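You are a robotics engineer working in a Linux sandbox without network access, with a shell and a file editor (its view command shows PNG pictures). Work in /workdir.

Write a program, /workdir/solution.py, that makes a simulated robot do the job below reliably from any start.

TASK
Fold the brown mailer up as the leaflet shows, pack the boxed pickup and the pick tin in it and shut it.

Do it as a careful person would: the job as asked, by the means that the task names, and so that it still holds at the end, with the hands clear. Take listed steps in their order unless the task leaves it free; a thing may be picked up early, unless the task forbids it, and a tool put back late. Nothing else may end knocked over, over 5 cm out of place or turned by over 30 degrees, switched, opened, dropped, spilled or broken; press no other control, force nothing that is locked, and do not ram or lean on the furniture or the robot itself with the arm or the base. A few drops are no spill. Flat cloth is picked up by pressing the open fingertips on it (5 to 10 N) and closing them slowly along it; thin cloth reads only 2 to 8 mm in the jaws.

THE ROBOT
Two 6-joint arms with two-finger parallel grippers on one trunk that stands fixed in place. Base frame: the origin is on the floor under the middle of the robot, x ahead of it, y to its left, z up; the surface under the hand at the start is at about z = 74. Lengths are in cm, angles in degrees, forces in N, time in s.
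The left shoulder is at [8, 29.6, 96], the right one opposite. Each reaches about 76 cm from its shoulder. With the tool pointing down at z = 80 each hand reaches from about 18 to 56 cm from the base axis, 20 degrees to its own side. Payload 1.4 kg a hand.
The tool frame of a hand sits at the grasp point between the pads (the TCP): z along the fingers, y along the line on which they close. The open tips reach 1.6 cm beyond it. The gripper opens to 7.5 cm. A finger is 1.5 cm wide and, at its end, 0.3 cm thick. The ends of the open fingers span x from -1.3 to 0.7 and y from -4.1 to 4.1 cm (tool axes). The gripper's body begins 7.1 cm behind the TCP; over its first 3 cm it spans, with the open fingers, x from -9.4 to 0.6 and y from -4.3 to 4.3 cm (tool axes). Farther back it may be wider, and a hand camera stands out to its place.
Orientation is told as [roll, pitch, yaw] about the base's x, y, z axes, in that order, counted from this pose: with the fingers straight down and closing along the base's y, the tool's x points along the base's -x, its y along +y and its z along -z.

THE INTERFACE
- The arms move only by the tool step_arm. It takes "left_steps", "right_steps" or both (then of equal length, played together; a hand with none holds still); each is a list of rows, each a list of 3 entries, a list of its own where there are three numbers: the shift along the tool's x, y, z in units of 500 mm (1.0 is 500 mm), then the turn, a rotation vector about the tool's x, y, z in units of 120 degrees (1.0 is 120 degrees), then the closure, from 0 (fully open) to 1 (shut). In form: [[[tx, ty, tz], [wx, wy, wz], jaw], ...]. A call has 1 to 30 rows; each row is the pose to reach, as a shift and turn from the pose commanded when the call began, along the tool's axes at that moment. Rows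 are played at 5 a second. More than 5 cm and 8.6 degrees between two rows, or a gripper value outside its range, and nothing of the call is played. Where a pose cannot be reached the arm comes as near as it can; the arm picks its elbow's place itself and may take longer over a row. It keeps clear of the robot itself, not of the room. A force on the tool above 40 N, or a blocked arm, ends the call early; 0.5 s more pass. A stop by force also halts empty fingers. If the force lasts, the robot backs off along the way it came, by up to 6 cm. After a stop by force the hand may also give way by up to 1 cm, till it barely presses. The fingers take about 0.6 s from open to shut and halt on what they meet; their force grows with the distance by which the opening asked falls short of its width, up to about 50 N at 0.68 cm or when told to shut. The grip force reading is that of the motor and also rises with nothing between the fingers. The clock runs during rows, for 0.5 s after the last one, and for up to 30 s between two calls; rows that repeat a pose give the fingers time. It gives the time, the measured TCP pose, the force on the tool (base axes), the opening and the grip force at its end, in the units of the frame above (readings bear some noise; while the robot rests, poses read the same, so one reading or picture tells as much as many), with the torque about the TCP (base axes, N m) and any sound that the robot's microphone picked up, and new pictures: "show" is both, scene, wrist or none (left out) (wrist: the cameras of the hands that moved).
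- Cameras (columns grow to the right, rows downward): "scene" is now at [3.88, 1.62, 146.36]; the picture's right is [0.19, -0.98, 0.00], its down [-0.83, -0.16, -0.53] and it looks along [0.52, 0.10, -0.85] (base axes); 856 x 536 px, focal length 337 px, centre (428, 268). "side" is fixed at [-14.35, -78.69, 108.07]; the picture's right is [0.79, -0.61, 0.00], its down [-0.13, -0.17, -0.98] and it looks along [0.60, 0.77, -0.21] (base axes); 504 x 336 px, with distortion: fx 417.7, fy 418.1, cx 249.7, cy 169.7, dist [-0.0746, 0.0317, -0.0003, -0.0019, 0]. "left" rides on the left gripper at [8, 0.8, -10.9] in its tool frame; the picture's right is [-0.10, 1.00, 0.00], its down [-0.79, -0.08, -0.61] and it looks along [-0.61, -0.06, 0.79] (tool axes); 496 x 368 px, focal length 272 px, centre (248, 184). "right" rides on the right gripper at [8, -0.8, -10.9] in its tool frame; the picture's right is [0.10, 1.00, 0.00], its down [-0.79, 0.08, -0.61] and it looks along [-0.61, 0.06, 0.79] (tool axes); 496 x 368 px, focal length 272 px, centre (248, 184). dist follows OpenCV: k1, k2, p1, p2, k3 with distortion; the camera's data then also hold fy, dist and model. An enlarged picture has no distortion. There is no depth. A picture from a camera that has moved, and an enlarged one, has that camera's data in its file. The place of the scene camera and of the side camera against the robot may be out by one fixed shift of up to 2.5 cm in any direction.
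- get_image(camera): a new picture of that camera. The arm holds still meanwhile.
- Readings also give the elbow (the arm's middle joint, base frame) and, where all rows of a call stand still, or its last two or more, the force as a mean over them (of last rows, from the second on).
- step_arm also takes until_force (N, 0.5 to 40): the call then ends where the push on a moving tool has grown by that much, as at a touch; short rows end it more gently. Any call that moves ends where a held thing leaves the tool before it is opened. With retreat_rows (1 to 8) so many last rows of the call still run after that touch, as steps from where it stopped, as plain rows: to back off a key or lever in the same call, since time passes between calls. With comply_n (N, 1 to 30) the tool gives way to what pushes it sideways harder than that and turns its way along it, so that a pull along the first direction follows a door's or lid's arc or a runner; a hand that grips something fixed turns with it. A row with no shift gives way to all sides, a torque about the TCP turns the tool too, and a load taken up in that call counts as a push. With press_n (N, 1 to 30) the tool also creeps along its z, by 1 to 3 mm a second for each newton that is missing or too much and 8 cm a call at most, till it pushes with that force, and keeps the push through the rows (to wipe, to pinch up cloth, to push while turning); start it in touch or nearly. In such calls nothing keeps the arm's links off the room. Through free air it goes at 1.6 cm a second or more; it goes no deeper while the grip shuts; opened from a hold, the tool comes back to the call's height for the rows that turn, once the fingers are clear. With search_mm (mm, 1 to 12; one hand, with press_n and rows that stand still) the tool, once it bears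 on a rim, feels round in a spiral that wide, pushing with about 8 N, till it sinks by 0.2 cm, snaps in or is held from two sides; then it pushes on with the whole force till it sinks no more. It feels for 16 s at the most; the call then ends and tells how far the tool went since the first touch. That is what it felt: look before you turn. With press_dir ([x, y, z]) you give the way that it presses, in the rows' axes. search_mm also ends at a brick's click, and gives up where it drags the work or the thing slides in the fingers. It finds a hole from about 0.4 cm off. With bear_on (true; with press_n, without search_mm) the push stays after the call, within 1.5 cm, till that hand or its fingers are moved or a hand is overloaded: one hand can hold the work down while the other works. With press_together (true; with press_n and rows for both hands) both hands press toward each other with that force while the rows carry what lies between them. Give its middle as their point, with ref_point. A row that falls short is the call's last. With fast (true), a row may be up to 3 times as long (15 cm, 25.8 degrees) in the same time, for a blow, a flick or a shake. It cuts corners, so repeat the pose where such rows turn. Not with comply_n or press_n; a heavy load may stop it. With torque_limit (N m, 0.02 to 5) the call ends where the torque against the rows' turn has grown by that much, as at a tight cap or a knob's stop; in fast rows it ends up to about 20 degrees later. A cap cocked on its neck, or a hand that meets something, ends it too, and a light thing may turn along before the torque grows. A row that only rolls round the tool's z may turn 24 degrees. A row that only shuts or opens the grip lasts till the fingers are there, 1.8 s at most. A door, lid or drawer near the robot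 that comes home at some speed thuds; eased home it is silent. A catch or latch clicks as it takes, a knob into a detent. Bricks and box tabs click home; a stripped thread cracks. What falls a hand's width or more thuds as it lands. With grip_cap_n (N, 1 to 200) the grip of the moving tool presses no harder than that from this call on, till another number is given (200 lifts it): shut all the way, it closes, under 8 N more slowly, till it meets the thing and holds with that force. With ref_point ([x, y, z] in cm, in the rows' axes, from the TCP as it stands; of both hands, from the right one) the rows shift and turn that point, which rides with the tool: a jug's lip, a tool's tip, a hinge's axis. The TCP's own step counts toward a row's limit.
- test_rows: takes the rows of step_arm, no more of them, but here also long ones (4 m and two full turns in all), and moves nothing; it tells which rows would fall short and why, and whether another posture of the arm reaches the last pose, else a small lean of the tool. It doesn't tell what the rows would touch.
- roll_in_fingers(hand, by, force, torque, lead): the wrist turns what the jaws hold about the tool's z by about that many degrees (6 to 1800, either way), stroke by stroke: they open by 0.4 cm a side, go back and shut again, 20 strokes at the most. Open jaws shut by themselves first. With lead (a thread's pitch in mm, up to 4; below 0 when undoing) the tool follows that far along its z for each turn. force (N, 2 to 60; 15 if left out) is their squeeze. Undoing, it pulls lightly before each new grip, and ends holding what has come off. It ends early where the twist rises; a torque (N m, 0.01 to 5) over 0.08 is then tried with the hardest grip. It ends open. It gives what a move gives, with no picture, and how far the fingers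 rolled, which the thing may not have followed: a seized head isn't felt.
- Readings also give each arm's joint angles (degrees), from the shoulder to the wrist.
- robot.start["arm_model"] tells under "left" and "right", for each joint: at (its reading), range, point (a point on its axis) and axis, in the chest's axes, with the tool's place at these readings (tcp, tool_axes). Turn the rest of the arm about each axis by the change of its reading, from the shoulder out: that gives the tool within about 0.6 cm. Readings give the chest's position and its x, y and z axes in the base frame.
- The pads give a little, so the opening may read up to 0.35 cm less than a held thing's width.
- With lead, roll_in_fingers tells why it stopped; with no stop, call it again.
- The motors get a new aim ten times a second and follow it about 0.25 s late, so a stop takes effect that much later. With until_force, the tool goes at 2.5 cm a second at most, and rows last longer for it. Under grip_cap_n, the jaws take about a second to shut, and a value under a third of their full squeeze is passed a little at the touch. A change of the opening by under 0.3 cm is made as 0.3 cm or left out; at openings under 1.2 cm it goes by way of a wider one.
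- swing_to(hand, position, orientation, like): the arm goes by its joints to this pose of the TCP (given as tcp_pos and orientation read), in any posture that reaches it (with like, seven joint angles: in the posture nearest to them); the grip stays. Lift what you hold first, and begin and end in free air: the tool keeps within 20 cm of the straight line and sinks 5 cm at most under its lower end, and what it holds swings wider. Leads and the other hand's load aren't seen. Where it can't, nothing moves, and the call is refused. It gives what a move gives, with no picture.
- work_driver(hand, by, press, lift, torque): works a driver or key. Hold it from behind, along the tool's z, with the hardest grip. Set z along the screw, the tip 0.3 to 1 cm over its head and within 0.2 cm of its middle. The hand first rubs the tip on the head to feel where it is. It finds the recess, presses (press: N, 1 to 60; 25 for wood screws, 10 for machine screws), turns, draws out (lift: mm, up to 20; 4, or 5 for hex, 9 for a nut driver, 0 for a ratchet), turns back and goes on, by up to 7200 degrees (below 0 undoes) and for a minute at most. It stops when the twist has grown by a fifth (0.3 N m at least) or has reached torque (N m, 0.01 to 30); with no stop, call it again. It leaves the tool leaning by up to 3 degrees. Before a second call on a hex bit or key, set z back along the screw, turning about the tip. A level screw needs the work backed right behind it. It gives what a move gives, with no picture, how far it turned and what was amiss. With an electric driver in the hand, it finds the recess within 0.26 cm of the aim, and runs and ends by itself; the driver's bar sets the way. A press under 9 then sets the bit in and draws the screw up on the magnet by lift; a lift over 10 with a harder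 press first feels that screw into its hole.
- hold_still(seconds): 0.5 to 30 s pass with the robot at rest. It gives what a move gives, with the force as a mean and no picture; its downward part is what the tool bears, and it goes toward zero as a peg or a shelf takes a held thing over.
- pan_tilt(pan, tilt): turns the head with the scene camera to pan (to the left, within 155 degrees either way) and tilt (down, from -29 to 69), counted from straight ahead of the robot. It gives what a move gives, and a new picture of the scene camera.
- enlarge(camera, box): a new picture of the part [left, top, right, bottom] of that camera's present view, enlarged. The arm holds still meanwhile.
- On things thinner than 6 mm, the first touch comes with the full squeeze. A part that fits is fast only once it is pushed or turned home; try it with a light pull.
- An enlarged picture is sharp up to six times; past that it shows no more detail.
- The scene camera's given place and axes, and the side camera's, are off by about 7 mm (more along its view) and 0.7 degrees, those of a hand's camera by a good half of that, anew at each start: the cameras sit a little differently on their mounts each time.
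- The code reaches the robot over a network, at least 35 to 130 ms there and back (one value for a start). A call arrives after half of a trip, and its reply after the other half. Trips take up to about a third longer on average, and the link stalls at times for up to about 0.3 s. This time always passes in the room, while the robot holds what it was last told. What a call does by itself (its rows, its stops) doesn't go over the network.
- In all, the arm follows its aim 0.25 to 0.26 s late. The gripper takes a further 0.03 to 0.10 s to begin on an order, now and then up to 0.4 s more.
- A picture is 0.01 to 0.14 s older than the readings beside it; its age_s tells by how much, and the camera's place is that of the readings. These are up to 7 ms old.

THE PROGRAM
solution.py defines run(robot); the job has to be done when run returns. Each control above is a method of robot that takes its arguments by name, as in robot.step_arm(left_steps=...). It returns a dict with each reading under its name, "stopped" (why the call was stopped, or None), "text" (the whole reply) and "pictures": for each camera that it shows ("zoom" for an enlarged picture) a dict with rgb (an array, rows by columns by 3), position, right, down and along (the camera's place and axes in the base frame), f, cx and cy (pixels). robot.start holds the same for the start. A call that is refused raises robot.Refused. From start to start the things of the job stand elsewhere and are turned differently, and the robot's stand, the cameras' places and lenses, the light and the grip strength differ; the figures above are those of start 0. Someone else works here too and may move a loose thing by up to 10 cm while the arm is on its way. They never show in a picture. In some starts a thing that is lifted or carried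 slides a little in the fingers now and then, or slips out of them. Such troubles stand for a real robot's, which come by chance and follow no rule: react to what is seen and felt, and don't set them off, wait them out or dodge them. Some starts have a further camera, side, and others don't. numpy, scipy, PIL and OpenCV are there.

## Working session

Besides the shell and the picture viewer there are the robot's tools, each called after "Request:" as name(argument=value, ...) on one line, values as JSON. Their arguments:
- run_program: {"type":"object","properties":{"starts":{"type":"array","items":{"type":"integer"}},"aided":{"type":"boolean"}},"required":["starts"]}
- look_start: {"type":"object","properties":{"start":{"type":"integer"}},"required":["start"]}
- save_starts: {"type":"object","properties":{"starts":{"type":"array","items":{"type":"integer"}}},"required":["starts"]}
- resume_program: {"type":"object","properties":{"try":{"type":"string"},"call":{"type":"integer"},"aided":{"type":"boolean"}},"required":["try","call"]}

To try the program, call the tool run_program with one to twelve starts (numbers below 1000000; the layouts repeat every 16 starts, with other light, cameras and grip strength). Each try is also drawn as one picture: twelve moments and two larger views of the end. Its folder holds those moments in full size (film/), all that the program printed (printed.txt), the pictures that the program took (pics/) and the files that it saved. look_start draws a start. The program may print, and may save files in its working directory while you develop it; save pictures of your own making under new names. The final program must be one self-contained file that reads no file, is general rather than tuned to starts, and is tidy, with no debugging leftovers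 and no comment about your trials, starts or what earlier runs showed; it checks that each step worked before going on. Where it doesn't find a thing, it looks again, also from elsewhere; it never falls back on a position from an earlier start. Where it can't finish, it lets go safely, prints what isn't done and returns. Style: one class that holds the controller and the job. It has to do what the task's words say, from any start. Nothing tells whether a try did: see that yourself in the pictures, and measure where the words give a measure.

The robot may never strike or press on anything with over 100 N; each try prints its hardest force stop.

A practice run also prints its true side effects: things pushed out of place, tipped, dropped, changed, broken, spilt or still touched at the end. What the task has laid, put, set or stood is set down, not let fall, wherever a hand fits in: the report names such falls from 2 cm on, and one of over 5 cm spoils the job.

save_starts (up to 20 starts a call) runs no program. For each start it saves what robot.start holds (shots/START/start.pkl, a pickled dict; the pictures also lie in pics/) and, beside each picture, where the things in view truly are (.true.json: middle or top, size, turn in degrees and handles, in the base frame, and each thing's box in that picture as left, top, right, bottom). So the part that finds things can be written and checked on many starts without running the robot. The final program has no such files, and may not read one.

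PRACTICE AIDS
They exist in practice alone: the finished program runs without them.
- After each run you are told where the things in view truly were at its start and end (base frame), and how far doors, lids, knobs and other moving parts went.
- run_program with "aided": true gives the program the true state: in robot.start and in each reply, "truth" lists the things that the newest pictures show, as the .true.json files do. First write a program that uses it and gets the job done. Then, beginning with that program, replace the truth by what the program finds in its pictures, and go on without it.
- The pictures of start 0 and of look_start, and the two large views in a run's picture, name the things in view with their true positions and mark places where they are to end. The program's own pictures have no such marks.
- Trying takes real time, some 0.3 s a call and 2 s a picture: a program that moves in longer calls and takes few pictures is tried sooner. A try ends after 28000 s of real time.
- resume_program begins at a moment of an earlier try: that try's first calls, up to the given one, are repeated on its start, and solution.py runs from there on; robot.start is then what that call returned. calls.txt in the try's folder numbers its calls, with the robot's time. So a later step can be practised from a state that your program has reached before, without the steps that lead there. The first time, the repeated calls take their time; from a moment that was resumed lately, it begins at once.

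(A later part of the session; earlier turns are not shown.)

```bash
cd /workdir; cat src/00_head.py src/10_motion.py
```

```text
"""Fold the brown mailer, pack the boxed pickup and the pick tin in it, and shut it.

Lengths are in cm and angles in degrees. The mailer's frame has its origin on the table under the
middle of the floor panel, X to the right, Y toward the lid and Z up.
"""
import re
from collections import namedtuple

import cv2
import numpy as np
from scipy.optimize import least_squares
from scipy.spatial.transform import Rotation

RIGHT, LEFT = 1, -1
NAME = {RIGHT: 'right', LEFT: 'left'}
TABLE = 74.0
UP = np.array([0.0, 0.0, 1.0])
FINGERS_DOWN = np.diag([-1.0, 1.0, -1.0])
TIP = np.array([0.1, 0.0, 1.6])
PALM = np.array([0.7, 0.0, -6.0])  # the edge between the fingers
CAMERA = np.array([8.0, 0.0, -12.5])  # from the fingertips
WRIST = np.array([-4.3, 0.0, -19.0])
DECK_EDGE = 18.5  # the nearest that a hand's camera may come, for the robot's own body
OPEN = 7.5
CELL = 0.5
MAP = np.stack(np.meshgrid(np.arange(0, 95, CELL), np.arange(-75, 75, CELL), TABLE, indexing='ij'), -1)[:, :, 0]
CARD = 0.3
CARRY = 2.6  # how high over the table an item is carried
FRONT_UP, EAR_IN = 55, 75  # angles from which on these count as folded
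HINGE = np.array([0.0, 5.64, 7.05])  # the lid's, when the walls stand

# Stages of rolling a side: the angles of its three creases, where the fingertip bears on the inner wall,
# the hand's lean and its opening. While the fingertip draws away from the creases, the top one bends.
ROLL = ((6, 5, 20, 4.8, 52, 0), (15, 10, 27, 4.6, 55, 0), (30, 12, 30, 4.5, 60, 2), (45, 14, 30, 4.5, 62, 5),
        (60, 15, 30, 4.5, 62, 7.5), (75, 16, 30, 4.5, 58, 7.5), (89, 20, 30, 4.6, 50, 7.5), (90, 35, 32, 4.8, 42, 7.5),
        (90, 50, 33, 5, 35, 7.5), (90, 65, 34, 5.1, 30, 7.5), (90, 80, 38, 5.1, 22, 7), (90, 88, 46, 5, 8, 5.3),
        (90, 92, 58, 4.8, -5, 4))

# Where the hands look at the flat blank from: the fingertips' place (ahead, aside, up) and grip()'s angles.
SIGHTS = (((2, 17, 12), 90, 0, 0), ((2, 15, 11), 90, 20, 45), ((-2, 15, 11), 130, 35, 0), ((-5, 14, 12), 175, 30, 0),
          ((6, 16, 9), 90, 15, 10), ((0, 14, 13), 90, 50, 10), ((-2, 15, 12), 170, 25, -40))
WIDE = (40, 40, 25, 15, 8, 4, 3, 3)  # how many pixels away a fit seeks edges, round by round

# Each hand's item: its name, its size (a round one has no length), the rim of it that pictures lose, the height
# of the fingertips on it, how much nearer than its middle they take it, and where they put it in the mailer.
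Item = namedtuple('Item', 'name length width height rim grip_height nearer berth')
ITEM = {RIGHT: Item('pick tin', 0, 5.4, 1.7, 0.13, 0.55, 0, (3.2, -0.1)),
        LEFT: Item('boxed pickup', 9, 5, 2.7, 0.2, 1.2, 0.5, (-3.2, -0.2))}

# What a step needs of the mailer's place: how far ahead that may be (least, best, most) and, in the mailer's
# frame and for the right hand, points that the table has to bear, points that nothing tall may stand on,
# and how far out the hands come as low as the items.
Site = namedtuple('Site', 'ahead borne clear low')
AHEAD, FLOOR = (38.5, 39.5, 41), [(9, -5), (-9, -5)]
FOR_LID = Site((28.5, 32.5, 38.5), [(5, -9.5), (18.5, 0), (-22.5, 0)],
               [(-14, 22), (-7, 31), (0, 31), (7, 31), *[(x, 28) for x in range(10, 36, 5)]], [(32, 20), (26, 27), (-34, 1)])
FOR_BACK = Site(AHEAD, [(-22.5, 0), (15, 0)], [(x, 17) for x in range(10, 36, 5)], [(-34, -1), (-34, 3)])
FOR_EARS = Site(AHEAD, FLOOR, [(x, min(x, 20)) for x in range(15, 36, 5)], [(26, 20), (21, -12)])
FOR_SIDE = Site(AHEAD, [*FLOOR, (25.5, 0)], [(x, 9) for x in range(-35, 36, 5)], [(33, -2), (33, 5)])
FOR_BOX = Site(AHEAD, FLOOR, [(x, 14) for x in range(-35, 36, 5)], [(0, -15)])

# A waypoint of the fingertips: speed is in cm a row, force is what the hand is to push with there, by that part.
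Way = namedtuple('Way', 'point axes gap speed force part', defaults=(0.0, 3.0, (0, 0, 0), TIP))


def vec(*values):
    return np.array(values, float)


def unit(v):
    return v / (np.linalg.norm(v, axis=-1, keepdims=True) + 1e-12)


def turn(v):
    return cv2.Rodrigues(np.radians(np.asarray(v, float)))[0]


def turn_of(matrix):
    return np.degrees(Rotation.from_matrix(matrix).as_rotvec())


def sin(a):
    return np.sin(np.radians(a))


def cos(a):
    return np.cos(np.radians(a))


def atan2(y, x):
    return np.degrees(np.arctan2(y, x))


def wrap(a):
    return (a + 180) % 360 - 180


def tool(fin=90, back=0, side=0):
    """Fingers down with their broad part toward the heading fin; the wrist then leans away from
    that heading by back, and to the right of it by side."""
    return turn([0, 0, fin]) @ turn([side, 0, 0]) @ turn([0, -back, 0]) @ FINGERS_DOWN


def grip(hand, fin=90, back=0, side=0):
    """tool() as told for the right hand, mirrored for the left one."""
    return tool(fin, back, side) if hand == RIGHT else tool(180 - fin, back, -side)


SQUARE = turn([0, 0, -90])  # the mailer's axes when its lid points away from the robot

# The arm: base turn, upper arm, forearm and wrist link (from the vertical), wrist swing and roll.
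UPPER_ARM, FOREARM, WRIST_LINK = 26.4, 25.23, 7.38
WRIST_TO_TCP = vec(4.34, 0, 16.67)
STIFFNESS = vec(250, 300, 220, 15, 14, 9)  # N m a radian
JOINT_STEPS = np.eye(6) + np.pad(np.triu(np.ones((3, 3)), 1), (1, 2))  # how each motor changes those angles


def shoulder(hand):
    return vec(6, -30 * hand, 96)


def joints_of(hand, position, axes):
    """The joint angles for a TCP pose, and how many degrees they keep from the nearest limit."""
    wrist = position - axes @ WRIST_TO_TCP - shoulder(hand)
    heading = atan2(wrist[1], wrist[0])
    local = turn([0, 0, -heading]) @ axes
    link = atan2(local[0, 2], local[2, 2]) % 360
    swing = -np.degrees(np.arcsin(np.clip(local[1, 2], -1, 1)))
    roll = atan2(local[1, 0], local[1, 1])
    out = np.hypot(wrist[0], wrist[1]) - 2 - WRIST_LINK * sin(link)
    up = wrist[2] - WRIST_LINK * cos(link)
    bend = (out ** 2 + up ** 2 - UPPER_ARM ** 2 - FOREARM ** 2) / (2 * UPPER_ARM * FOREARM)
    elbow = np.degrees(np.arccos(np.clip(bend, -1, 1)))
    upper = atan2(out, up) - atan2(FOREARM * sin(elbow), UPPER_ARM + FOREARM * cos(elbow))
    slack = min(elbow - 12 - 100 * max(bend - 1, 0), 161 - elbow, 88 - abs(link - upper - elbow - 13.75),
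                88 - abs(swing), 118 - abs(roll), upper + 88)
    return vec(heading, upper, upper + elbow, link, swing, roll), slack


def pose_of(hand, q):
    out = 2 + UPPER_ARM * sin(q[1]) + FOREARM * sin(q[2]) + WRIST_LINK * sin(q[3])
    up = UPPER_ARM * cos(q[1]) + FOREARM * cos(q[2]) + WRIST_LINK * cos(q[3])
    axes = turn([0, 0, q[0]]) @ turn([0, q[3], 0]) @ turn([q[4], 0, 0]) @ turn([0, 0, q[5]])
    return shoulder(hand) + vec(out * cos(q[0]), out * sin(q[0]), up) + axes @ WRIST_TO_TCP, axes


def turned_by(hand, position, axes, change):
    """A TCP pose after the motors have turned by change."""
    q, _ = joints_of(hand, position, axes)
    before, after = pose_of(hand, q), pose_of(hand, q + change @ JOINT_STEPS)
    return position + after[0] - before[0], after[1] @ before[1].T @ axes


def pushing(hand, position, axes, force, part):
    """The command that makes the soft joints push with force when the hand is held at this pose."""
    if not np.any(force):
        return position, axes
    nudged = [turned_by(hand, position, axes, step) for step in np.degrees(1e-4) * np.eye(6)]
    torques = np.array([p - position + (a - axes) @ part for p, a in nudged]) / 1e-4 @ force / 100
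    return turned_by(hand, position, axes, np.degrees(torques / STIFFNESS))


def within_reach(hand, position, axes):
    """A pose, leaned about the fingertips if a joint would come to its limit."""
    tip = position + axes @ TIP

    def slack(option):
        return joints_of(hand, tip - option @ TIP, option)[1]

    for _ in range(22):
        if slack(axes) > 2.5:
            break
        axes = max((turn(step) @ axes for step in np.vstack([np.eye(3), -np.eye(3)])), key=slack)
    return tip - axes @ TIP, axes


def room(hand, points, axes):
    """The least margin, in degrees of a joint, that an arm keeps with its fingertips at these points."""
    behind = min(-5, (axes @ CAMERA)[0], (axes @ WRIST)[0] - 2)
    return min(min(joints_of(hand, point - axes @ TIP, axes)[1], 5 * (point[0] + behind - DECK_EDGE)) for point in points)


def easiest(hand, points, options):
    """The first of these tool axes that leaves the arm room at all points, or else the roomiest."""
    return max(options, key=lambda axes: min(room(hand, points, axes), 15))


def clearance(axes, gap):
    """How far the lowest corner of the fingertips lies below their middle."""
    return 0.6 * abs(axes[2, 0]) + (gap / 2 + 0.3) * abs(axes[2, 1])


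def blank_panels():
    """The flat blank: for each panel its parent, a point of its crease, the way that it extends
    from there, and its convex outline, which begins and ends on the crease."""
    def both_halves(points):
        return points + [(-x, y) for x, y in reversed(points)]

    panels = {
        'floor': (None, (0, 0), (0, 1), both_halves([(9.33, -5.64), (9.33, 5.64)])),
        'front': ('floor', (0, -5.64), (0, -1), both_halves([(9, -5.64), (9, -12.45)])),
        'back': ('floor', (0, 5.64), (0, 1), both_halves([(9, 5.64), (9, 12.54)])),
        'lid': ('back', (0, 12.54), (0, 1), both_halves([(8.2, 12.54), (8.2, 23.53)])),
        'tuck': ('lid', (0, 23.53), (0, 1), both_halves(
            [(7.7, 23.53), (7.7, 27.65), (7.5, 28.5), (7.1, 29.1), (6.5, 29.5), (5.7, 29.65)]))}
    ear = [(9, 5.8), (14.05, 5.8), (14.05, 10.7), (11.6, 12.03), (9, 12.24)]
    wing = [(8.2, 12.7), (10.2, 13.3), (11.4, 14.1), (12.2, 14.9), (14.05, 17.3), (14.05, 20.6), (8.2, 22.8)]
    for s in (RIGHT, LEFT):
        for name, parent, outline in (
                ('front ear', 'front', [(x, -y) for x, y in ear]),
                ('back ear', 'back', ear),
                ('wing', 'lid', wing),
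                ('outer', 'floor', [(9.33, -5.72), (16.23, -5.72), (16.23, 5.72), (9.33, 5.72)]),
                ('top', ('outer', s), [(16.23, -5.28), (16.92, -5.28), (16.92, 5.28), (16.23, 5.28)]),
                ('inner', ('top', s), [(16.92, -5.28), (23.58, -5.02), (23.58, 5.02), (16.92, 5.28)])):
            panels[name, s] = (parent, (s * outline[0][0], 0), (s, 0), [(s * x, y) for x, y in outline])
    return panels


def outline_samples(panels, step=0.45):
    """Points along the panels' edges: the panel, the point and the edge's outward normal."""
    owners, points, normals = [], [], []
    for index, (name, (_, _, _, outline)) in enumerate(panels.items()):
        corners = np.array(outline, float)
        for a, b in zip(corners, np.roll(corners, -1, 0)):
            normal = unit(vec(b[1] - a[1], a[0] - b[0]))
            normal *= np.sign(normal @ (a - corners.mean(0)))
            count = max(1, int(np.linalg.norm(b - a) / step))
            for share in (np.arange(count) + 0.5) / count:
                x, y = a + (b - a) * share
                on_notch = y < -12.4 and abs(x) < 1.3
                on_tab = abs(x) > 23.5 and 1.8 < abs(y) < 4.1
                if not (on_notch or on_tab):
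                    owners.append(index)
                    points.append((x, y, 0))
                    normals.append((*normal, 0))
    return np.array(owners), np.array(points), np.array(normals)


PANELS = blank_panels()
MIDDLE = vec(0, 4.6, 0)  # of the smallest circle round the flat blank
INDEX = {name: i for i, name in enumerate(PANELS)}
EARS = [(ear, side) for ear in ('front ear', 'back ear') for side in NAME]
PARENT = [INDEX.get(panel[0]) for panel in PANELS.values()]
CREASE = np.array([(*panel[1], 0) for panel in PANELS.values()], float)
CREASE_AXIS = np.cross([(*panel[2], 0) for panel in PANELS.values()], UP)
OUTLINE = [np.array([(x, y, 0) for x, y in panel[3]], float) for panel in PANELS.values()]
EDGE_OWNER, EDGE_POINT, EDGE_NORMAL = outline_samples(PANELS)
CARRIED_BY = np.eye(len(PANELS), dtype=bool)
for _child, _parent in enumerate(PARENT[1:], 1):
    CARRIED_BY[_child] |= CARRIED_BY[_parent]


def shape_of(blank):
    """Each panel's rotation and shift from flat coordinates, for blank = (x, y, yaw, creases...)."""
    turns, shifts = [turn([0, 0, blank[2]])], [vec(blank[0], blank[1], TABLE + CARD / 2)]
    for i, parent in enumerate(PARENT[1:], 1):
        turns.append(turns[parent] @ turn(CREASE_AXIS[i] * blank[2 + i]))
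        shifts.append(shifts[parent] + (turns[parent] - turns[i]) @ CREASE[i])
    return np.array(turns), np.array(shifts)


def panel_hits(shape, eye, points):
    """For rays from eye through points: the nearest panel met, and where (1 is at the point)."""
    nearest, panel = np.full(len(points), np.inf), np.full(len(points), -1)
    for i, (axes, shift) in enumerate(zip(*shape)):
        start, rays = (eye - shift) @ axes, (points - eye) @ axes
        reach = -start[2] / np.where(np.abs(rays[:, 2]) < 1e-9, 1e-9, rays[:, 2])
        hit = start[:2] + reach[:, None] * rays[:, :2]
        corners = OUTLINE[i][:, :2]
        along = np.roll(corners, -1, 0) - corners
        cross = along[:, 0] * (hit[:, 1:] - corners[:, 1]) - along[:, 1] * (hit[:, :1] - corners[:, 0])
        better = ((cross > 0).all(1) | (cross < 0).all(1)) & (reach > 0) & (reach < nearest)
        nearest[better], panel[better] = reach[better], i
    return panel, nearest


def project(view, points):
    local = (np.asarray(points, float) - view['eye']) @ view['axes']
    return view['centre'] + view['f'] * local[..., :2] / np.maximum(local[..., 2:], 0.1)


def unproject(view, pixels, height):
    """Where the rays through pixels meet the level that lies height over the table."""
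    flat = (np.asarray(pixels, float) - view['centre']) / view['f']
    rays = np.concatenate([flat, np.ones_like(flat[..., :1])], -1) @ view['axes'].T
    return view['eye'] + rays * (TABLE + height - view['eye'][2]) / np.minimum(rays[..., 2:], -1e-3)


def cells_of(points):
    """Base coordinates as pixels of the map."""
    return (np.asarray(points)[..., 1::-1] - MAP[0, 0, 1::-1]) / CELL + 0.5


def value_at(field, points):
    """A map's values at points; off the map, a low one."""
    return np.nan_to_num(sample(field, cells_of(np.atleast_2d(points))[None])[0], nan=-9)


def laid_out(points, hand, place):
    """Points that are told as for a Site, in base coordinates."""
    return place[:2] + np.multiply(points, (hand, 1)) @ SQUARE[:2, :2].T


def filled(outlines, size=MAP.shape[:2]):
    """A mask of the convex hulls of these groups of pixels."""
    mask = np.zeros(size, np.uint8)
    for pixels in outlines:
        cv2.fillConvexPoly(mask, cv2.convexHull(np.round(8 * np.clip(pixels - 0.5, -4e3, 4e3)).astype(np.int32)), 1, shift=3)
    return mask > 0


def distance_to(mask):
    """How far each cell of the map lies from a mask; inside it, below zero."""
    outside, inside = (cv2.distanceTransform(m.astype(np.uint8), cv2.DIST_L2, 5) for m in (~mask, mask))
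    return np.clip((outside - inside) * CELL, -99, 99)


def patches(mask):
    """The pixels of each connected part of a mask, the largest first."""
    count, labels, stats, _ = cv2.connectedComponentsWithStats(mask.astype(np.uint8))
    return [np.argwhere(labels == i)[:, ::-1] + 0.5 for i in 1 + np.argsort(-stats[1:count, cv2.CC_STAT_AREA])[:20]]


def sample(image, pixels):
    pixels = np.clip(pixels - 0.5, -9, 9999).astype(np.float32)
    return cv2.remap(image, pixels[..., 0], pixels[..., 1], cv2.INTER_LINEAR,
                     borderMode=cv2.BORDER_CONSTANT, borderValue=(np.nan,) * 4)


# The estimate: each arm's errors (joint zeros, their slopes, its stand, its camera's mount), the
# scene camera's error, and the blank's place and crease angles.
ARM_SPREAD = np.r_[0.7, 1.5, 1.5, 4, 2.5, 3.5, [0.4] * 6, 0.9, 0.9, 0.9, 0.6, 0.8, 0.5, [0.5] * 3, [0.45] * 3]
ARM = {RIGHT: slice(0, 24), LEFT: slice(24, 48)}
SCENE = slice(48, 54)
BLANK = slice(54, 56 + len(PANELS))
PLACE = np.arange(54, 57)
WORK_MIDDLE = vec(36, 0, 80)


def true_pose(hand, position, axes, errors):
    """Where a hand truly is when it reads this pose: its joints' zeros are off and its wrist sags."""
    q, _ = joints_of(hand, position, axes)
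    middle = vec(45 * hand, 45, 140, 170, 0, 0)
    change = errors[:6] + errors[6:12] * np.radians(q - middle)
    change[3] += 0.5 * sin(q[3])
    change[4] += 0.3 * sin(q[4]) * cos(q[3])
    position, axes = turned_by(hand, position, axes, change)
    stand = turn(errors[15:18])
    return WORK_MIDDLE + stand @ (position - WORK_MIDDLE) + errors[12:15], stand @ axes


class Upset(Exception):
    """A step has gone wrong; a fresh look and another try may mend it."""


class Unfinished(Exception):
    """The job can't be finished; it carries what isn't done."""


class MailerJob:
    """The controller and the job."""

    def __init__(self, robot):
        self.robot = robot
        self.reading = dict(robot.start)
        self.command = {hand: self.read_pose(hand) for hand in NAME}
        self.gap = {hand: self.reading[NAME[hand] + '_width'] for hand in NAME}
        spread = np.r_[ARM_SPREAD, ARM_SPREAD, [1.5] * 3, [0.7] * 3, 5, 5, 10, [0.2] * (len(PANELS) - 1)]
        self.state, self.doubt = np.zeros(len(spread)), np.diag(spread ** 2)
        self.scene = robot.start['pictures']['scene']
        self.carrying = False
        self.clicks = 0
        self.support = self.clearing = self.lead = None
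        self.unsure, self.locked, self.creased = set(), set(), set()

    # ------------------------------------------------------------------ moving

    def call(self, control, **arguments):
        try:
            reply = getattr(self.robot, control)(**arguments)
        except self.robot.Refused as refusal:
            raise Upset(f'{control} was refused: {refusal}') from refusal
        self.reading.update(reply)
        self.clicks += ' '.join(re.findall('heard:.*', reply['text'])).count('click')
        return reply

    def read_pose(self, hand):
        angles = self.reading[NAME[hand] + '_orientation']
        axes = Rotation.from_euler('xyz', angles, degrees=True).as_matrix() @ FINGERS_DOWN
        return vec(*self.reading[NAME[hand] + '_tcp_pos']), axes

    def width(self, hand):
        return self.reading[NAME[hand] + '_width']

    def force(self, hand):
        return np.linalg.norm(self.reading[NAME[hand] + '_wrist_force'])

    def frame(self):
        x, y, yaw = self.state[BLANK][:3]
        return vec(x, y, TABLE), turn([0, 0, yaw])

    def true_tip(self, hand):
        position, axes = true_pose(hand, *self.read_pose(hand), self.state[ARM[hand]])
        return position + axes @ TIP

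    def tip(self, hand):
        """The point between a hand's fingertips and the tool's axes, in the mailer's frame."""
        position, axes = true_pose(hand, *self.read_pose(hand), self.state[ARM[hand]])
        origin, frame = self.frame()
        return (position + axes @ TIP - origin) @ frame, frame.T @ axes

    def at(self, point, axes, gap=0.0, speed=3.0, force=(0, 0, 0)):
        """A waypoint that is told in the mailer's frame."""
        origin, frame = self.frame()
        return Way(origin + frame @ point, frame @ axes, gap, speed, frame @ force)

    def aim(self, hand, point, axes):
        """The pose to command so that the fingertips truly come to point."""
        wanted = point - axes @ TIP
        position, turned = wanted, axes
        for _ in range(4):
            got, got_axes = true_pose(hand, position, turned, self.state[ARM[hand]])
            position, turned = position + wanted - got, axes @ got_axes.T @ turned
        return position, turned

    @staticmethod
    def rows_between(start, end, speed):
        """Evenly spaced rows of (position, axes, gap) that take the fingertips along a straight line."""
        tips = [position + axes @ TIP for position, axes, _ in (start, end)]
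        twist = turn_of(start[1].T @ end[1])
        count = int(max(np.linalg.norm(tips[1] - tips[0]) / speed, np.linalg.norm(twist) / min(8, 3 + 2 * speed))) + 1
        rows = []
        for share in np.arange(1, count + 1) / count:
            axes = start[1] @ turn(twist * share)
            rows.append((tips[0] + (tips[1] - tips[0]) * share - axes @ TIP, axes, start[2] + (end[2] - start[2]) * share))
        return rows

    def rows_to(self, hand, waypoints):
        rows = [(*self.command[hand], self.gap[hand])]
        for point, axes, gap, speed, force, part in waypoints:
            end = within_reach(hand, *pushing(hand, *self.aim(hand, point, axes), force, part))
            for *pose, opening in self.rows_between(rows[-1], (*end, gap), speed):
                rows += self.rows_between(rows[-1], (*within_reach(hand, *pose), opening), speed)
        return rows[1:]

    def play(self, rows, **options):
        """One call of step_arm. Returns the rows that are left, why it stopped and the hands that fell short."""
        count = min(30, max(map(len, rows.values())))
        parts = {hand: (path + path[-1:] * count)[:count] for hand, path in rows.items()}
        steps = {NAME[hand] + '_steps': [
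            [((position - self.command[hand][0]) @ self.command[hand][1] / 50).tolist(),
             (turn_of(self.command[hand][1].T @ axes) / 120).tolist(), float(np.clip(1 - gap / OPEN, 0, 1))]
            for position, axes, gap in part] for hand, part in parts.items()}
        reply = self.call('step_arm', **steps, **options)
        stop = reply['stopped'] or ''
        short = {hand: int(row) for hand in parts
                 for row in re.findall(NAME[hand] + r' hand .*?\(row (\d+).*?short by', reply['text'])}
        count = min([count, *short.values(), *map(int, re.findall(r'row (\d+)', stop)[:1])])
        for hand, part in parts.items():
            self.command[hand], self.gap[hand] = part[count - 1][:2], part[count - 1][2]
        return {hand: path[count:] for hand, path in rows.items() if path[count:]}, stop, short

    def move(self, paths, **options):
        """Take each hand through its waypoints, both hands at once. Card that slips from between the
        fingers, or a few rows that fall short, are no reason to give up."""
        rows = {hand: self.rows_to(hand, waypoints) for hand, waypoints in paths.items()}
        mishaps = 0
        while rows:
            rows, stop, short = self.play(rows, **options)
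            for hand in NAME if stop else short:
                ahead = [(*self.command[hand], self.gap[hand])] * bool(stop) + rows.get(hand, [])
                self.command[hand] = self.read_pose(hand)
                if ahead:
                    rows[hand] = self.rows_between((*self.command[hand], self.gap[hand]), ahead[0], 2.5) + ahead[1:]
            mishaps += bool(stop or short)
            if mishaps > 6 or stop and (self.carrying or 'held thing' not in stop):
                raise Upset(stop or 'a pose is out of reach')

    def go(self, hand, *waypoints, **options):
        self.move({hand: waypoints}, **options)

    def shut(self, hand, way, force):
        """Close the jaws at a waypoint until they rest, which takes a while on card that gives."""
        for _ in range(6):
            before = self.width(hand)
            self.go(hand, *[way._replace(gap=0)] * 3, grip_cap_n=force)
            if before - self.width(hand) < 0.15 or self.width(hand) < CARD + 0.1:
                break

    def wait(self, seconds):
        while seconds > 0:
            self.call('hold_still', seconds=float(np.clip(seconds, 0.5, 30)))
            seconds -= 30
```

```bash
cd /workdir; cat src/20_fit.py src/25_find.py src/27_look.py
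```

```text
    # ------------------------------------------------------------------ seeing

    def view_of(self, picture, hand=None):
        """A picture with its camera as told; hand names the arm that carries the camera."""
        logs = np.log(cv2.GaussianBlur(picture['rgb'].astype(np.float32) + 6, (0, 0), 0.7))
        told = vec(*picture['position']), np.stack([picture[k] for k in ('right', 'down', 'along')], 1)
        view = {'rgb': picture['rgb'], 'logs': logs, 'f': picture['f'], 'centre': vec(picture['cx'], picture['cy']),
                'told': told, 'hand': hand, 'read': hand and self.read_pose(hand)}
        view['eye'], view['axes'] = self.camera_of(view, self.state)
        return view

    @staticmethod
    def camera_of(view, state):
        eye, axes = view['told']
        if view['hand'] is None:
            return eye + state[SCENE][:3], turn(state[SCENE][3:]) @ axes
        errors, (position, tool_axes) = state[ARM[view['hand']]], view['read']
        true_position, true_axes = true_pose(view['hand'], position, tool_axes, errors)
        return (true_position + true_axes @ ((eye - position) @ tool_axes + errors[18:21]),
                true_axes @ turn(errors[21:24]) @ tool_axes.T @ axes)

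    def wrist_view(self, hand):
        return self.view_of(self.call('get_image', camera=NAME[hand])['pictures'][NAME[hand]], hand)

    def scene_view(self, points=None):
        """The scene camera's picture, enlarged round points if there are any."""
        if points is None:
            self.scene = self.call('get_image', camera='scene')['pictures']['scene']
            return self.view_of(self.scene)
        pixels = project(self.view_of(self.scene), points)
        size = vec(*self.scene['rgb'].shape[1::-1])
        half = size / 2 * np.clip((np.ptp(pixels, axis=0) / size).max() * 1.15, 1 / 6, 1)
        middle = np.clip((pixels.min(0) + pixels.max(0)) / 2, half, size - half)
        box = [int(v) for v in np.r_[middle - half, middle + half]]
        return self.view_of(self.call('enlarge', camera='scene', box=box)['pictures']['zoom'])

    def corners(self):
        return np.vstack(self.outlines(self.state[BLANK]))

    @staticmethod
    def visible_edges(view, shape):
        """The edge points that a view should show: panel, point, pixel, outward normal in the picture,
        and whether more card lies beyond them."""
        turns, shifts = shape[0][EDGE_OWNER], shape[1][EDGE_OWNER]
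        points = np.einsum('nij,nj->ni', turns, EDGE_POINT) + shifts
        outward, faces = np.einsum('nij,nj->ni', turns, EDGE_NORMAL), turns[:, :, 2]
        distance = np.linalg.norm(points - view['eye'], axis=1)
        sight = unit(points - view['eye'])
        across = unit(np.cross(sight, np.cross(faces, outward)))
        across *= np.sign((across * outward).sum(1))[:, None]
        points = points + faces * np.sign((across * faces).sum(1))[:, None] * CARD / 2
        pixels = project(view, points)
        normals = unit(project(view, points + 0.01 * across) - pixels)
        along = unit(project(view, points + 0.01 * np.cross(faces, outward)) - pixels)
        normals = unit(normals - along * (normals * along).sum(1)[:, None])
        inside, _ = panel_hits(shape, view['eye'], points - 0.45 * across)
        beyond, reach = panel_hits(shape, view['eye'], points + 0.3 * across)
        behind = (reach - 1) * distance
        parallel = np.abs((shape[0][beyond, :, 2] * faces).sum(1)) > 0.9
        hidden = (beyond >= 0) & ((behind < -0.6) | (parallel & (behind < 1.0)))
        size = view['rgb'].shape[1::-1]
        keep = ((inside == EDGE_OWNER) & ~hidden & ((pixels > 2) & (pixels < vec(*size) - 2)).all(1)
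                & ((points - view['eye']) @ view['axes'][:, 2] > 3))
        return EDGE_OWNER[keep], points[keep], pixels[keep], normals[keep], beyond[keep] >= 0

    @staticmethod
    def edge_strength(view, pixels, normals, on_card, reach):
        """How much the picture looks like a card's edge at offsets along each normal."""
        offsets = np.arange(-reach - 4, reach + 4.1, 0.5)
        strip = sample(view['logs'], pixels[:, None] + offsets[None, :, None] * normals[:, None])
        blue, brown, light = strip[..., 2], strip[..., 0] - strip[..., 2], strip[..., 0]
        lit = (light[:, :-16] > 4.25) & (light[:, 16:] > 4.25)
        on_table = np.where(brown[:, :-16] - brown[:, 16:] > 0.22, blue[:, 10:-6] - blue[:, 6:-10], 0)
        shaded = np.where(np.minimum(brown[:, :-16], brown[:, 16:]) > 0.45, np.abs(light[:, 10:-6] - light[:, 6:-10]), 0)
        return offsets[8:-8], np.nan_to_num(np.where(on_card[:, None], shaded, on_table) * lit)

    def edge_equations(self, view, blank, reach):
        """For each edge point found: its miss in pixels, and the miss's derivatives by the camera's
        shift and turn and by the blank's numbers. Also which points were to be seen and found."""
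        shape = shape_of(blank)
        owners, points, pixels, normals, on_card = self.visible_edges(view, shape)
        if not len(owners):
            return np.zeros(0), np.zeros((0, 6 + len(blank))), on_card, on_card
        offsets, strength = self.edge_strength(view, pixels, normals, on_card, reach)
        best = (strength * np.exp(-0.5 * (offsets / reach) ** 2)).argmax(1)
        rows, peak = np.arange(len(best)), np.clip(best, 1, len(offsets) - 2)
        before, top, after = strength[rows, peak - 1], strength[rows, peak], strength[rows, peak + 1]
        found = (best == peak) & (top > np.where(on_card, 0.07, 0.1))
        miss = offsets[peak] + 0.25 * np.clip((before - after) / np.minimum(before - 2 * top + after, -1e-6), -2, 2)
        local = (points - view['eye']) @ view['axes']
        slope = np.c_[normals, -(normals * local[:, :2]).sum(1) / local[:, 2]] * view['f'] / local[:, 2:] @ view['axes'].T
        hinges = np.einsum('nij,nj->ni', shape[0], CREASE) + shape[1]
        axes = np.einsum('nij,nj->ni', shape[0], CREASE_AXIS)
        axes[0] = UP
        by_angle = (np.cross(points[:, None] - hinges, slope[:, None]) * axes).sum(2) * CARRIED_BY[owners]
        by_camera = np.c_[-slope, -np.radians(np.cross(points - view['eye'], slope))]
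        return miss[found], np.c_[by_camera, slope[:, :2], np.radians(by_angle)][found], on_card, found

    def fit(self, view, reaches=(12, 8, 5, 3, 3)):
        """Fit the blank's edges to a view and, if they match, update the whole estimate by it.
        Returns the share of the edges against the table that matched."""
        eye, axes = self.camera_of(view, self.state)
        blank = self.state[BLANK].copy()
        link = np.zeros((6 + len(blank), len(self.state)))
        link[6:, BLANK] = np.eye(len(blank))
        for i in range(len(self.state))[ARM.get(view['hand'], SCENE)]:
            nudged = self.camera_of(view, self.state + 0.01 * (np.arange(len(self.state)) == i))
            link[:6, i] = np.r_[nudged[0] - eye, turn_of(nudged[1] @ axes.T)] / 0.01
        play = np.r_[[0.12] * 3, [0.25] * 3] if view['hand'] else np.full(6, 0.02)
        prior = link @ self.doubt @ link.T + np.diag(np.r_[play, np.full(len(blank), 0.02)] ** 2)
        prior_weight, change = np.linalg.inv(prior), np.zeros(len(prior))
        for reach in reaches:
            view['eye'], view['axes'] = eye + change[:3], turn(change[3:6]) @ axes
            miss, slopes, on_card, found = self.edge_equations(view, blank + change[6:], reach)
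            noise = max(reach / 6, 0.6) * np.where(on_card[found], 2.5, 1)
            step = np.zeros_like(change)
            for _ in range(4):
                weights = 0.15 / (noise ** 2 + (miss - slopes @ step) ** 2)
                weight = prior_weight + slopes.T @ (weights[:, None] * slopes)
                step = np.linalg.solve(weight, slopes.T @ (weights * miss) - prior_weight @ change)
            change += step
        view['eye'], view['axes'] = eye + change[:3], turn(change[3:6]) @ axes
        matched = (~on_card[found] & (np.abs(miss - slopes @ step) < 1.5)).sum()
        share = matched / max((~on_card).sum(), 1)
        view['surprise'] = change @ prior_weight @ change
        if matched < 30 or share < 0.2 or view['surprise'] > 90:
            view['eye'], view['axes'] = eye, axes
            return 0.0
        gain = self.doubt @ link.T @ prior_weight
        self.state += gain @ change
        self.doubt -= gain @ (prior - np.linalg.inv(weight)) @ gain.T
        return share

    def loosen(self, entries, spreads):
        """Forget what was known of these entries of the estimate, beyond their values."""
        self.doubt[entries, :] = self.doubt[:, entries] = 0
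        self.doubt[entries, entries] = np.square(spreads)

    def fit_fingertips(self, view):
        """Learn a camera's mount from where its open fingertips lie in a view."""
        hand, entries = view['hand'], np.arange(len(self.state))[ARM[view['hand']]][18:]
        position, axes = view['read']
        eye, camera = (view['told'][0] - position) @ axes, axes.T @ view['told'][1]
        tips = vec([0.5, -self.width(hand) / 2 - 0.15, 1.63], [0.5, self.width(hand) / 2 + 0.15, 1.63])

        def expected(mount):
            return project(dict(view, eye=eye + mount[:3], axes=turn(mount[3:]) @ camera), tips).ravel()

        seen = []
        for u, v in expected(np.zeros(6)).reshape(2, 2).astype(int):
            patch = view['rgb'][v - 28:v + 28, u - 28:u + 28].max(2).astype(np.float32)
            patch = cv2.resize(patch, None, fx=4, fy=4, interpolation=cv2.INTER_CUBIC)
            dark, light = np.percentile(patch, [3, 70])
            labels = cv2.connectedComponents((patch < 0.6 * dark + 0.4 * light).astype(np.uint8))[1]
            rows, columns = np.where(labels == np.bincount(labels[-1][labels[-1] > 0], minlength=2).argmax())
            if light < 100 or not len(rows) or rows.min() < 4 or np.ptp(columns[rows < rows.min() + 8]) > 32:
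                return False
            seen += [(columns[rows < rows.min() + 8].mean() + 0.5) / 4 + u - 28, rows.min() / 4 + v - 28]
        miss = seen - expected(self.state[entries])
        link = np.zeros((4, len(self.state)))
        link[:, entries] = np.stack([expected(self.state[entries] + step) - expected(self.state[entries])
                                     for step in 0.01 * np.eye(6)], 1) / 0.01
        weight = np.linalg.inv(link @ self.doubt @ link.T + 0.7 ** 2 * np.eye(4))
        if miss @ weight @ miss > 25:
            return False
        gain = self.doubt @ link.T @ weight
        self.state += gain @ miss
        self.doubt -= gain @ link @ self.doubt
        return True

    # ------------------------------------------------------------------ finding

    @staticmethod
    def colours(view):
        """Masks of a view by colour, which is counted from the table's: table, card and each hand's item."""
        near = sample(view['logs'], project(view, MAP[50:130:2, 50:250:2])).reshape(-1, 3)
        near = near[np.isfinite(near[:, 2])] if np.isfinite(near[:, 2]).sum() > 20 else view['logs'].reshape(-1, 3)
        low, high = np.percentile(near[:, 2], [70, 90])
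        red, green, blue = np.moveaxis(view['logs'] - np.median(near[(near[:, 2] >= low) & (near[:, 2] <= high)], 0), 2, 0)
        return {'table': (np.abs(red - blue) < 0.16) & (green > -0.6),
                'card': (red - blue > np.interp(green, (-2.4, -1.4, -0.7), (1.2, 0.55, 0.22))) & (red - green < 0.3 + 0.3 * (red - blue)),
                'black': (green < -1.6) & (red - green < 0.05),
                RIGHT: red - green > np.interp(red - blue, (0.25, 0.5, 0.9, 3), (0.25, 0.38, 0.67, 1.4)),
                LEFT: (red - green < -0.2) & (green < -0.4)}

    @staticmethod
    def on_map(view, mask):
        return np.nan_to_num(sample(mask.astype(np.float32), project(view, MAP)))

    @staticmethod
    def outlines(blank):
        return [outline @ axes.T + shift for outline, axes, shift in zip(OUTLINE, *shape_of(blank))]

    def silhouette(self, view, blank):
        """The cells of the map that the mailer hides from a camera."""
        return filled([cells_of(unproject(view, project(view, points), 0)) for points in self.outlines(blank)])

    def find_mailer(self, view, twists, reach):
        """The place, within reach of the present one, where the mailer's silhouette suits a view
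        best, and how well (1 at the most)."""
        colours = self.colours(view)
        seen = self.on_map(view, colours['card']) - self.on_map(view, colours['table'])
        margin, best = int(reach / CELL), (-np.inf, None)
        seen = np.pad(seen, margin)
        for twist in twists:
            blank = self.state[BLANK].copy()
            blank[2] += twist
            away = distance_to(self.silhouette(view, blank))
            inside, around = (away < 0) & (away > -4), (away > 0) & (away < 3)
            scores = cv2.matchTemplate(seen, (inside / inside.sum() - around / around.sum()).astype(np.float32) / 2, cv2.TM_CCORR)
            shift = (vec(*np.unravel_index(scores.argmax(), scores.shape)) - margin) * CELL
            if scores.max() > best[0]:
                best = scores.max(), vec(*blank[:2] + shift, wrap(blank[2]))
        return best[1], best[0]

    def map_table(self, view):
        """Learn how far each cell lies inside the table's edge and from the leaflet, which is known by its drawings."""
        colours = self.colours(view)
        arms = np.zeros(view['rgb'].shape[:2], np.uint8)
        for hand in NAME:
            position, axes = self.read_pose(hand)
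            elbow = vec(*self.reading[NAME[hand] + '_elbow'])
            for point in (*np.linspace(shoulder(hand), elbow, 8), *np.linspace(elbow, position - axes @ WRIST_TO_TCP, 8)):
                depth = max((point - view['eye']) @ view['axes'][:, 2], 10)
                cv2.circle(arms, project(view, point).astype(int).tolist(), int(8 * view['f'] / depth), 1, -1)
        bare = distance_to(self.on_map(view, colours['table'] & (arms == 0)) > 0.5) < -0.6
        table = filled([np.vstack([part for part in patches(bare) if len(part) * CELL ** 2 > 150])])
        self.support = 0.6 - distance_to(table)
        elsewhere = (self.support > 3) & (distance_to(self.silhouette(view, self.state[BLANK])) > 2)
        brown = patches((self.on_map(view, colours['card']) > 0.5) & elsewhere)
        from_drawings = distance_to(filled([part for part in brown if len(part) * CELL ** 2 > 15]))
        ink = cv2.morphologyEx(view['logs'][..., 1], cv2.MORPH_BLACKHAT, np.ones((5, 5))) > 0.09
        leaflet = (from_drawings < 1.6) | (self.on_map(view, ink) > 0.5) & elsewhere & (from_drawings < 8)
        self.clearing = distance_to(distance_to(leaflet) < 8) + 6

    @staticmethod
    def item_corners(item, place):
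        """The points that bound an item's coloured part when it lies at place = (x, y, yaw, height)."""
        if item.length:
            points = [(x * item.length / 2, y * item.width / 2, z) for x in (1, -1) for y in (1, -1) for z in (0, item.height)]
        else:
            points = [(0.46 * item.width * cos(a), 0.46 * item.width * sin(a), item.height) for a in range(0, 360, 15)]
        return points @ turn([0, 0, place[2]]).T + (place[0], place[1], TABLE + place[3])

    def find_item(self, hand, view):
        """Where a hand's item lies in a view, as (x, y, yaw, height); None if it isn't seen whole.
        From near by, its size in the picture tells how far the hand's height is off."""
        item, colours = ITEM[hand], self.colours(view)
        mask = cv2.morphologyEx((colours[hand] | colours['black'] & (hand == LEFT)).astype(np.uint8), cv2.MORPH_CLOSE, np.ones((5, 5)))
        directions = np.stack([cos(np.arange(0, 360, 10)), sin(np.arange(0, 360, 10))])
        for pixels in [part for part in patches(mask) if colours[hand][tuple(part.astype(int).T[::-1])].mean() > 0.3][:3]:
            middle = unproject(view, pixels.mean(0), 0.7 * item.height)
            scale = np.linalg.norm(middle - view['eye']) / view['f']

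            def misses(place):
                expected = project(view, self.item_corners(item, place))
                beyond = ((expected @ directions).max(0) - (pixels @ directions).max(0) - 0.5) * scale
                if scale < 0.11:
                    return np.r_[beyond - item.rim, 0.02 * place[3]]
                return np.r_[beyond - np.clip(np.median(beyond), -0.1, 2 * scale), 10 * place[3]]

            best = min((least_squares(misses, (*middle[:2], yaw, 0), x_scale=(1, 1, 10, 1), loss='soft_l1', f_scale=0.1)
                        for yaw in (0, 60, 120)), key=lambda result: result.cost)
            if np.abs(best.fun).mean() < 0.4 and abs(best.x[3]) < 3.5:
                return best.x
        return None

    def expect(self, angles, spread=8):
        """Take these creases to have come to these angles, more or less."""
        entries = [BLANK.start + 2 + INDEX[panel] for panel in angles]
        self.state[entries] = list(angles.values())
        self.loosen(entries, [spread] * len(entries))
        self.unsure |= set(angles)

    def mailer_view(self):
        corners = self.corners()
        return self.scene_view(np.vstack([corners - (4, 4, 0), corners + (4, 4, 0)]))

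    def glance(self):
        """Check in mid step that the mailer lies where it lay, and note how it has crept."""
        view = self.mailer_view()
        if self.find_mailer(view, range(-30, 31, 5), 12)[1] > self.find_mailer(view, (-3, 0, 3), 2)[1] + 0.06:
            raise Upset('the mailer has moved')
        self.loosen(PLACE, (0.5, 0.5, 1.5))
        self.fit(view)

    def follow_mailer(self):
        """Find the mailer's place anew, farther afield if it isn't about where it was; returns the view that showed it."""
        view = self.mailer_view()
        place, score = self.find_mailer(view, range(-30, 31, 3), 14)
        if score < 0.45 or np.linalg.norm((place - self.state[PLACE])[:2]) > 4:
            self.state[PLACE], _ = self.find_mailer(self.scene_view(), range(0, 360, 5), 20)
            view = self.mailer_view()
            place, _ = self.find_mailer(view, range(-9, 10, 3), 4)
        self.state[PLACE] = place
        self.loosen(PLACE, (0.7, 0.7, 2))
        return view

    def raised(self, hand, panel, angle):
        """How far a flap that a hand has just pried stays up."""
        self.expect({panel: angle})
        self.find_angles([self.wrist_view(hand), self.mailer_view()], [panel])
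        return self.angle(panel)

    def study(self, view):
        """Add to a view what likeness() needs: at half size, the area that each pixel counts for the
        card (or against it, where the table shows); and the picture's slopes."""
        colours = self.colours(view)
        pixels = np.stack(np.mgrid[1:view['rgb'].shape[0]:2, 1:view['rgb'].shape[1]:2][::-1], -1)
        cells = cells_of(unproject(view, pixels, 0))
        plain = np.nan_to_num(np.minimum(sample(self.support, cells), sample(self.clearing, cells))) > 0
        area = (2 * np.linalg.norm(self.frame()[0] - view['eye']) / view['f']) ** 2
        view['card'] = area * (1.0 * (colours['card'][1::2, 1::2] & plain) - colours['table'][1::2, 1::2])
        slopes = [cv2.Sobel(view['logs'][..., c], cv2.CV_32F, 1 - along, along) / 8 for c in (0, 2) for along in (0, 1)]
        known = cv2.blur((colours['card'] | colours['table']).astype(np.float32), (9, 9)) > 0.6
        view['slopes'] = np.where(known[..., None], np.stack(slopes, -1), np.nan).astype(np.float32)
        return view

    def likeness(self, views, blank):
        """How well a shape of the mailer explains the views, by its silhouette and its edges."""
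        total, shape, outlines = 0.0, shape_of(blank), self.outlines(blank)
        offsets = np.arange(-3, 3.1)
        for view in views:
            total += view['card'][filled([project(view, points) / 2 for points in outlines], view['card'].shape)].sum()
            _, _, pixels, normals, _ = self.visible_edges(view, shape)
            if len(pixels):
                slopes = sample(view['slopes'], pixels[:, None] + offsets[:, None] * normals[:, None]).reshape(len(pixels), -1, 2, 2)
                across = np.linalg.norm((slopes * normals[:, None, None]).sum(3), axis=2)
                total += 0.6 * np.nansum((np.minimum(across / 0.06, 1) * (1 - (offsets / 5) ** 2)).max(1) - 0.4)
        return total

    def find_angles(self, views, panels):
        """Try angles for these panels, and places for the whole; keep the likeliest and fit them closely."""
        views = [self.study(view) for view in views]
        blank, expected = self.state[BLANK].copy(), self.state[BLANK].copy()
        loose = sorted(2 + INDEX[panel] for panel in panels)

        def improve(entries, options):
            trials = np.tile(blank, (len(options) + 1, 1))
            trials[1:, entries] = options
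            blank[:] = max(trials, key=lambda trial: self.likeness(views, trial) - np.sqrt(np.abs(trial - expected)[3:] + 4).sum())

        for side in NAME:
            entries = [2 + INDEX[part, side] for part in ('outer', 'top', 'inner')]
            if entries[0] in loose:
                improve(entries, [(outer, fold / 3, fold * 2 / 3) for outer in range(0, 91, 15) for fold in range(0, 160, 20)])
        for panel in sorted(panels, key=INDEX.get):
            improve([2 + INDEX[panel]], np.arange(-48 if panel in EARS else -6, 115, 6)[:, None])
        for step in (3, 1.5):
            for i in (0, 1, 2, *loose):
                improve([i], blank[i] + vec(-2, -1, 1, 2)[:, None] * step * (0.1, 0.1, 0.3, 1)[min(i, 3)])
        self.state[BLANK] = blank
        self.loosen(BLANK.start + np.array(loose, int), [3] * len(loose))
        for view in views:
            self.fit(view)

    def look(self):
        """Park the hands and measure the mailer's place and all its creases."""
        self.park()
        view = self.follow_mailer()
        if self.angle('back') > 5:
            self.unsure |= {'front', 'back', 'lid'}
        self.unsure -= {(part, hand) for part in ('outer', 'top', 'inner') for hand in self.locked}
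        self.find_angles([view, *(self.wrist_view(hand) for hand in NAME)], self.unsure)
        self.unsure = set()
```

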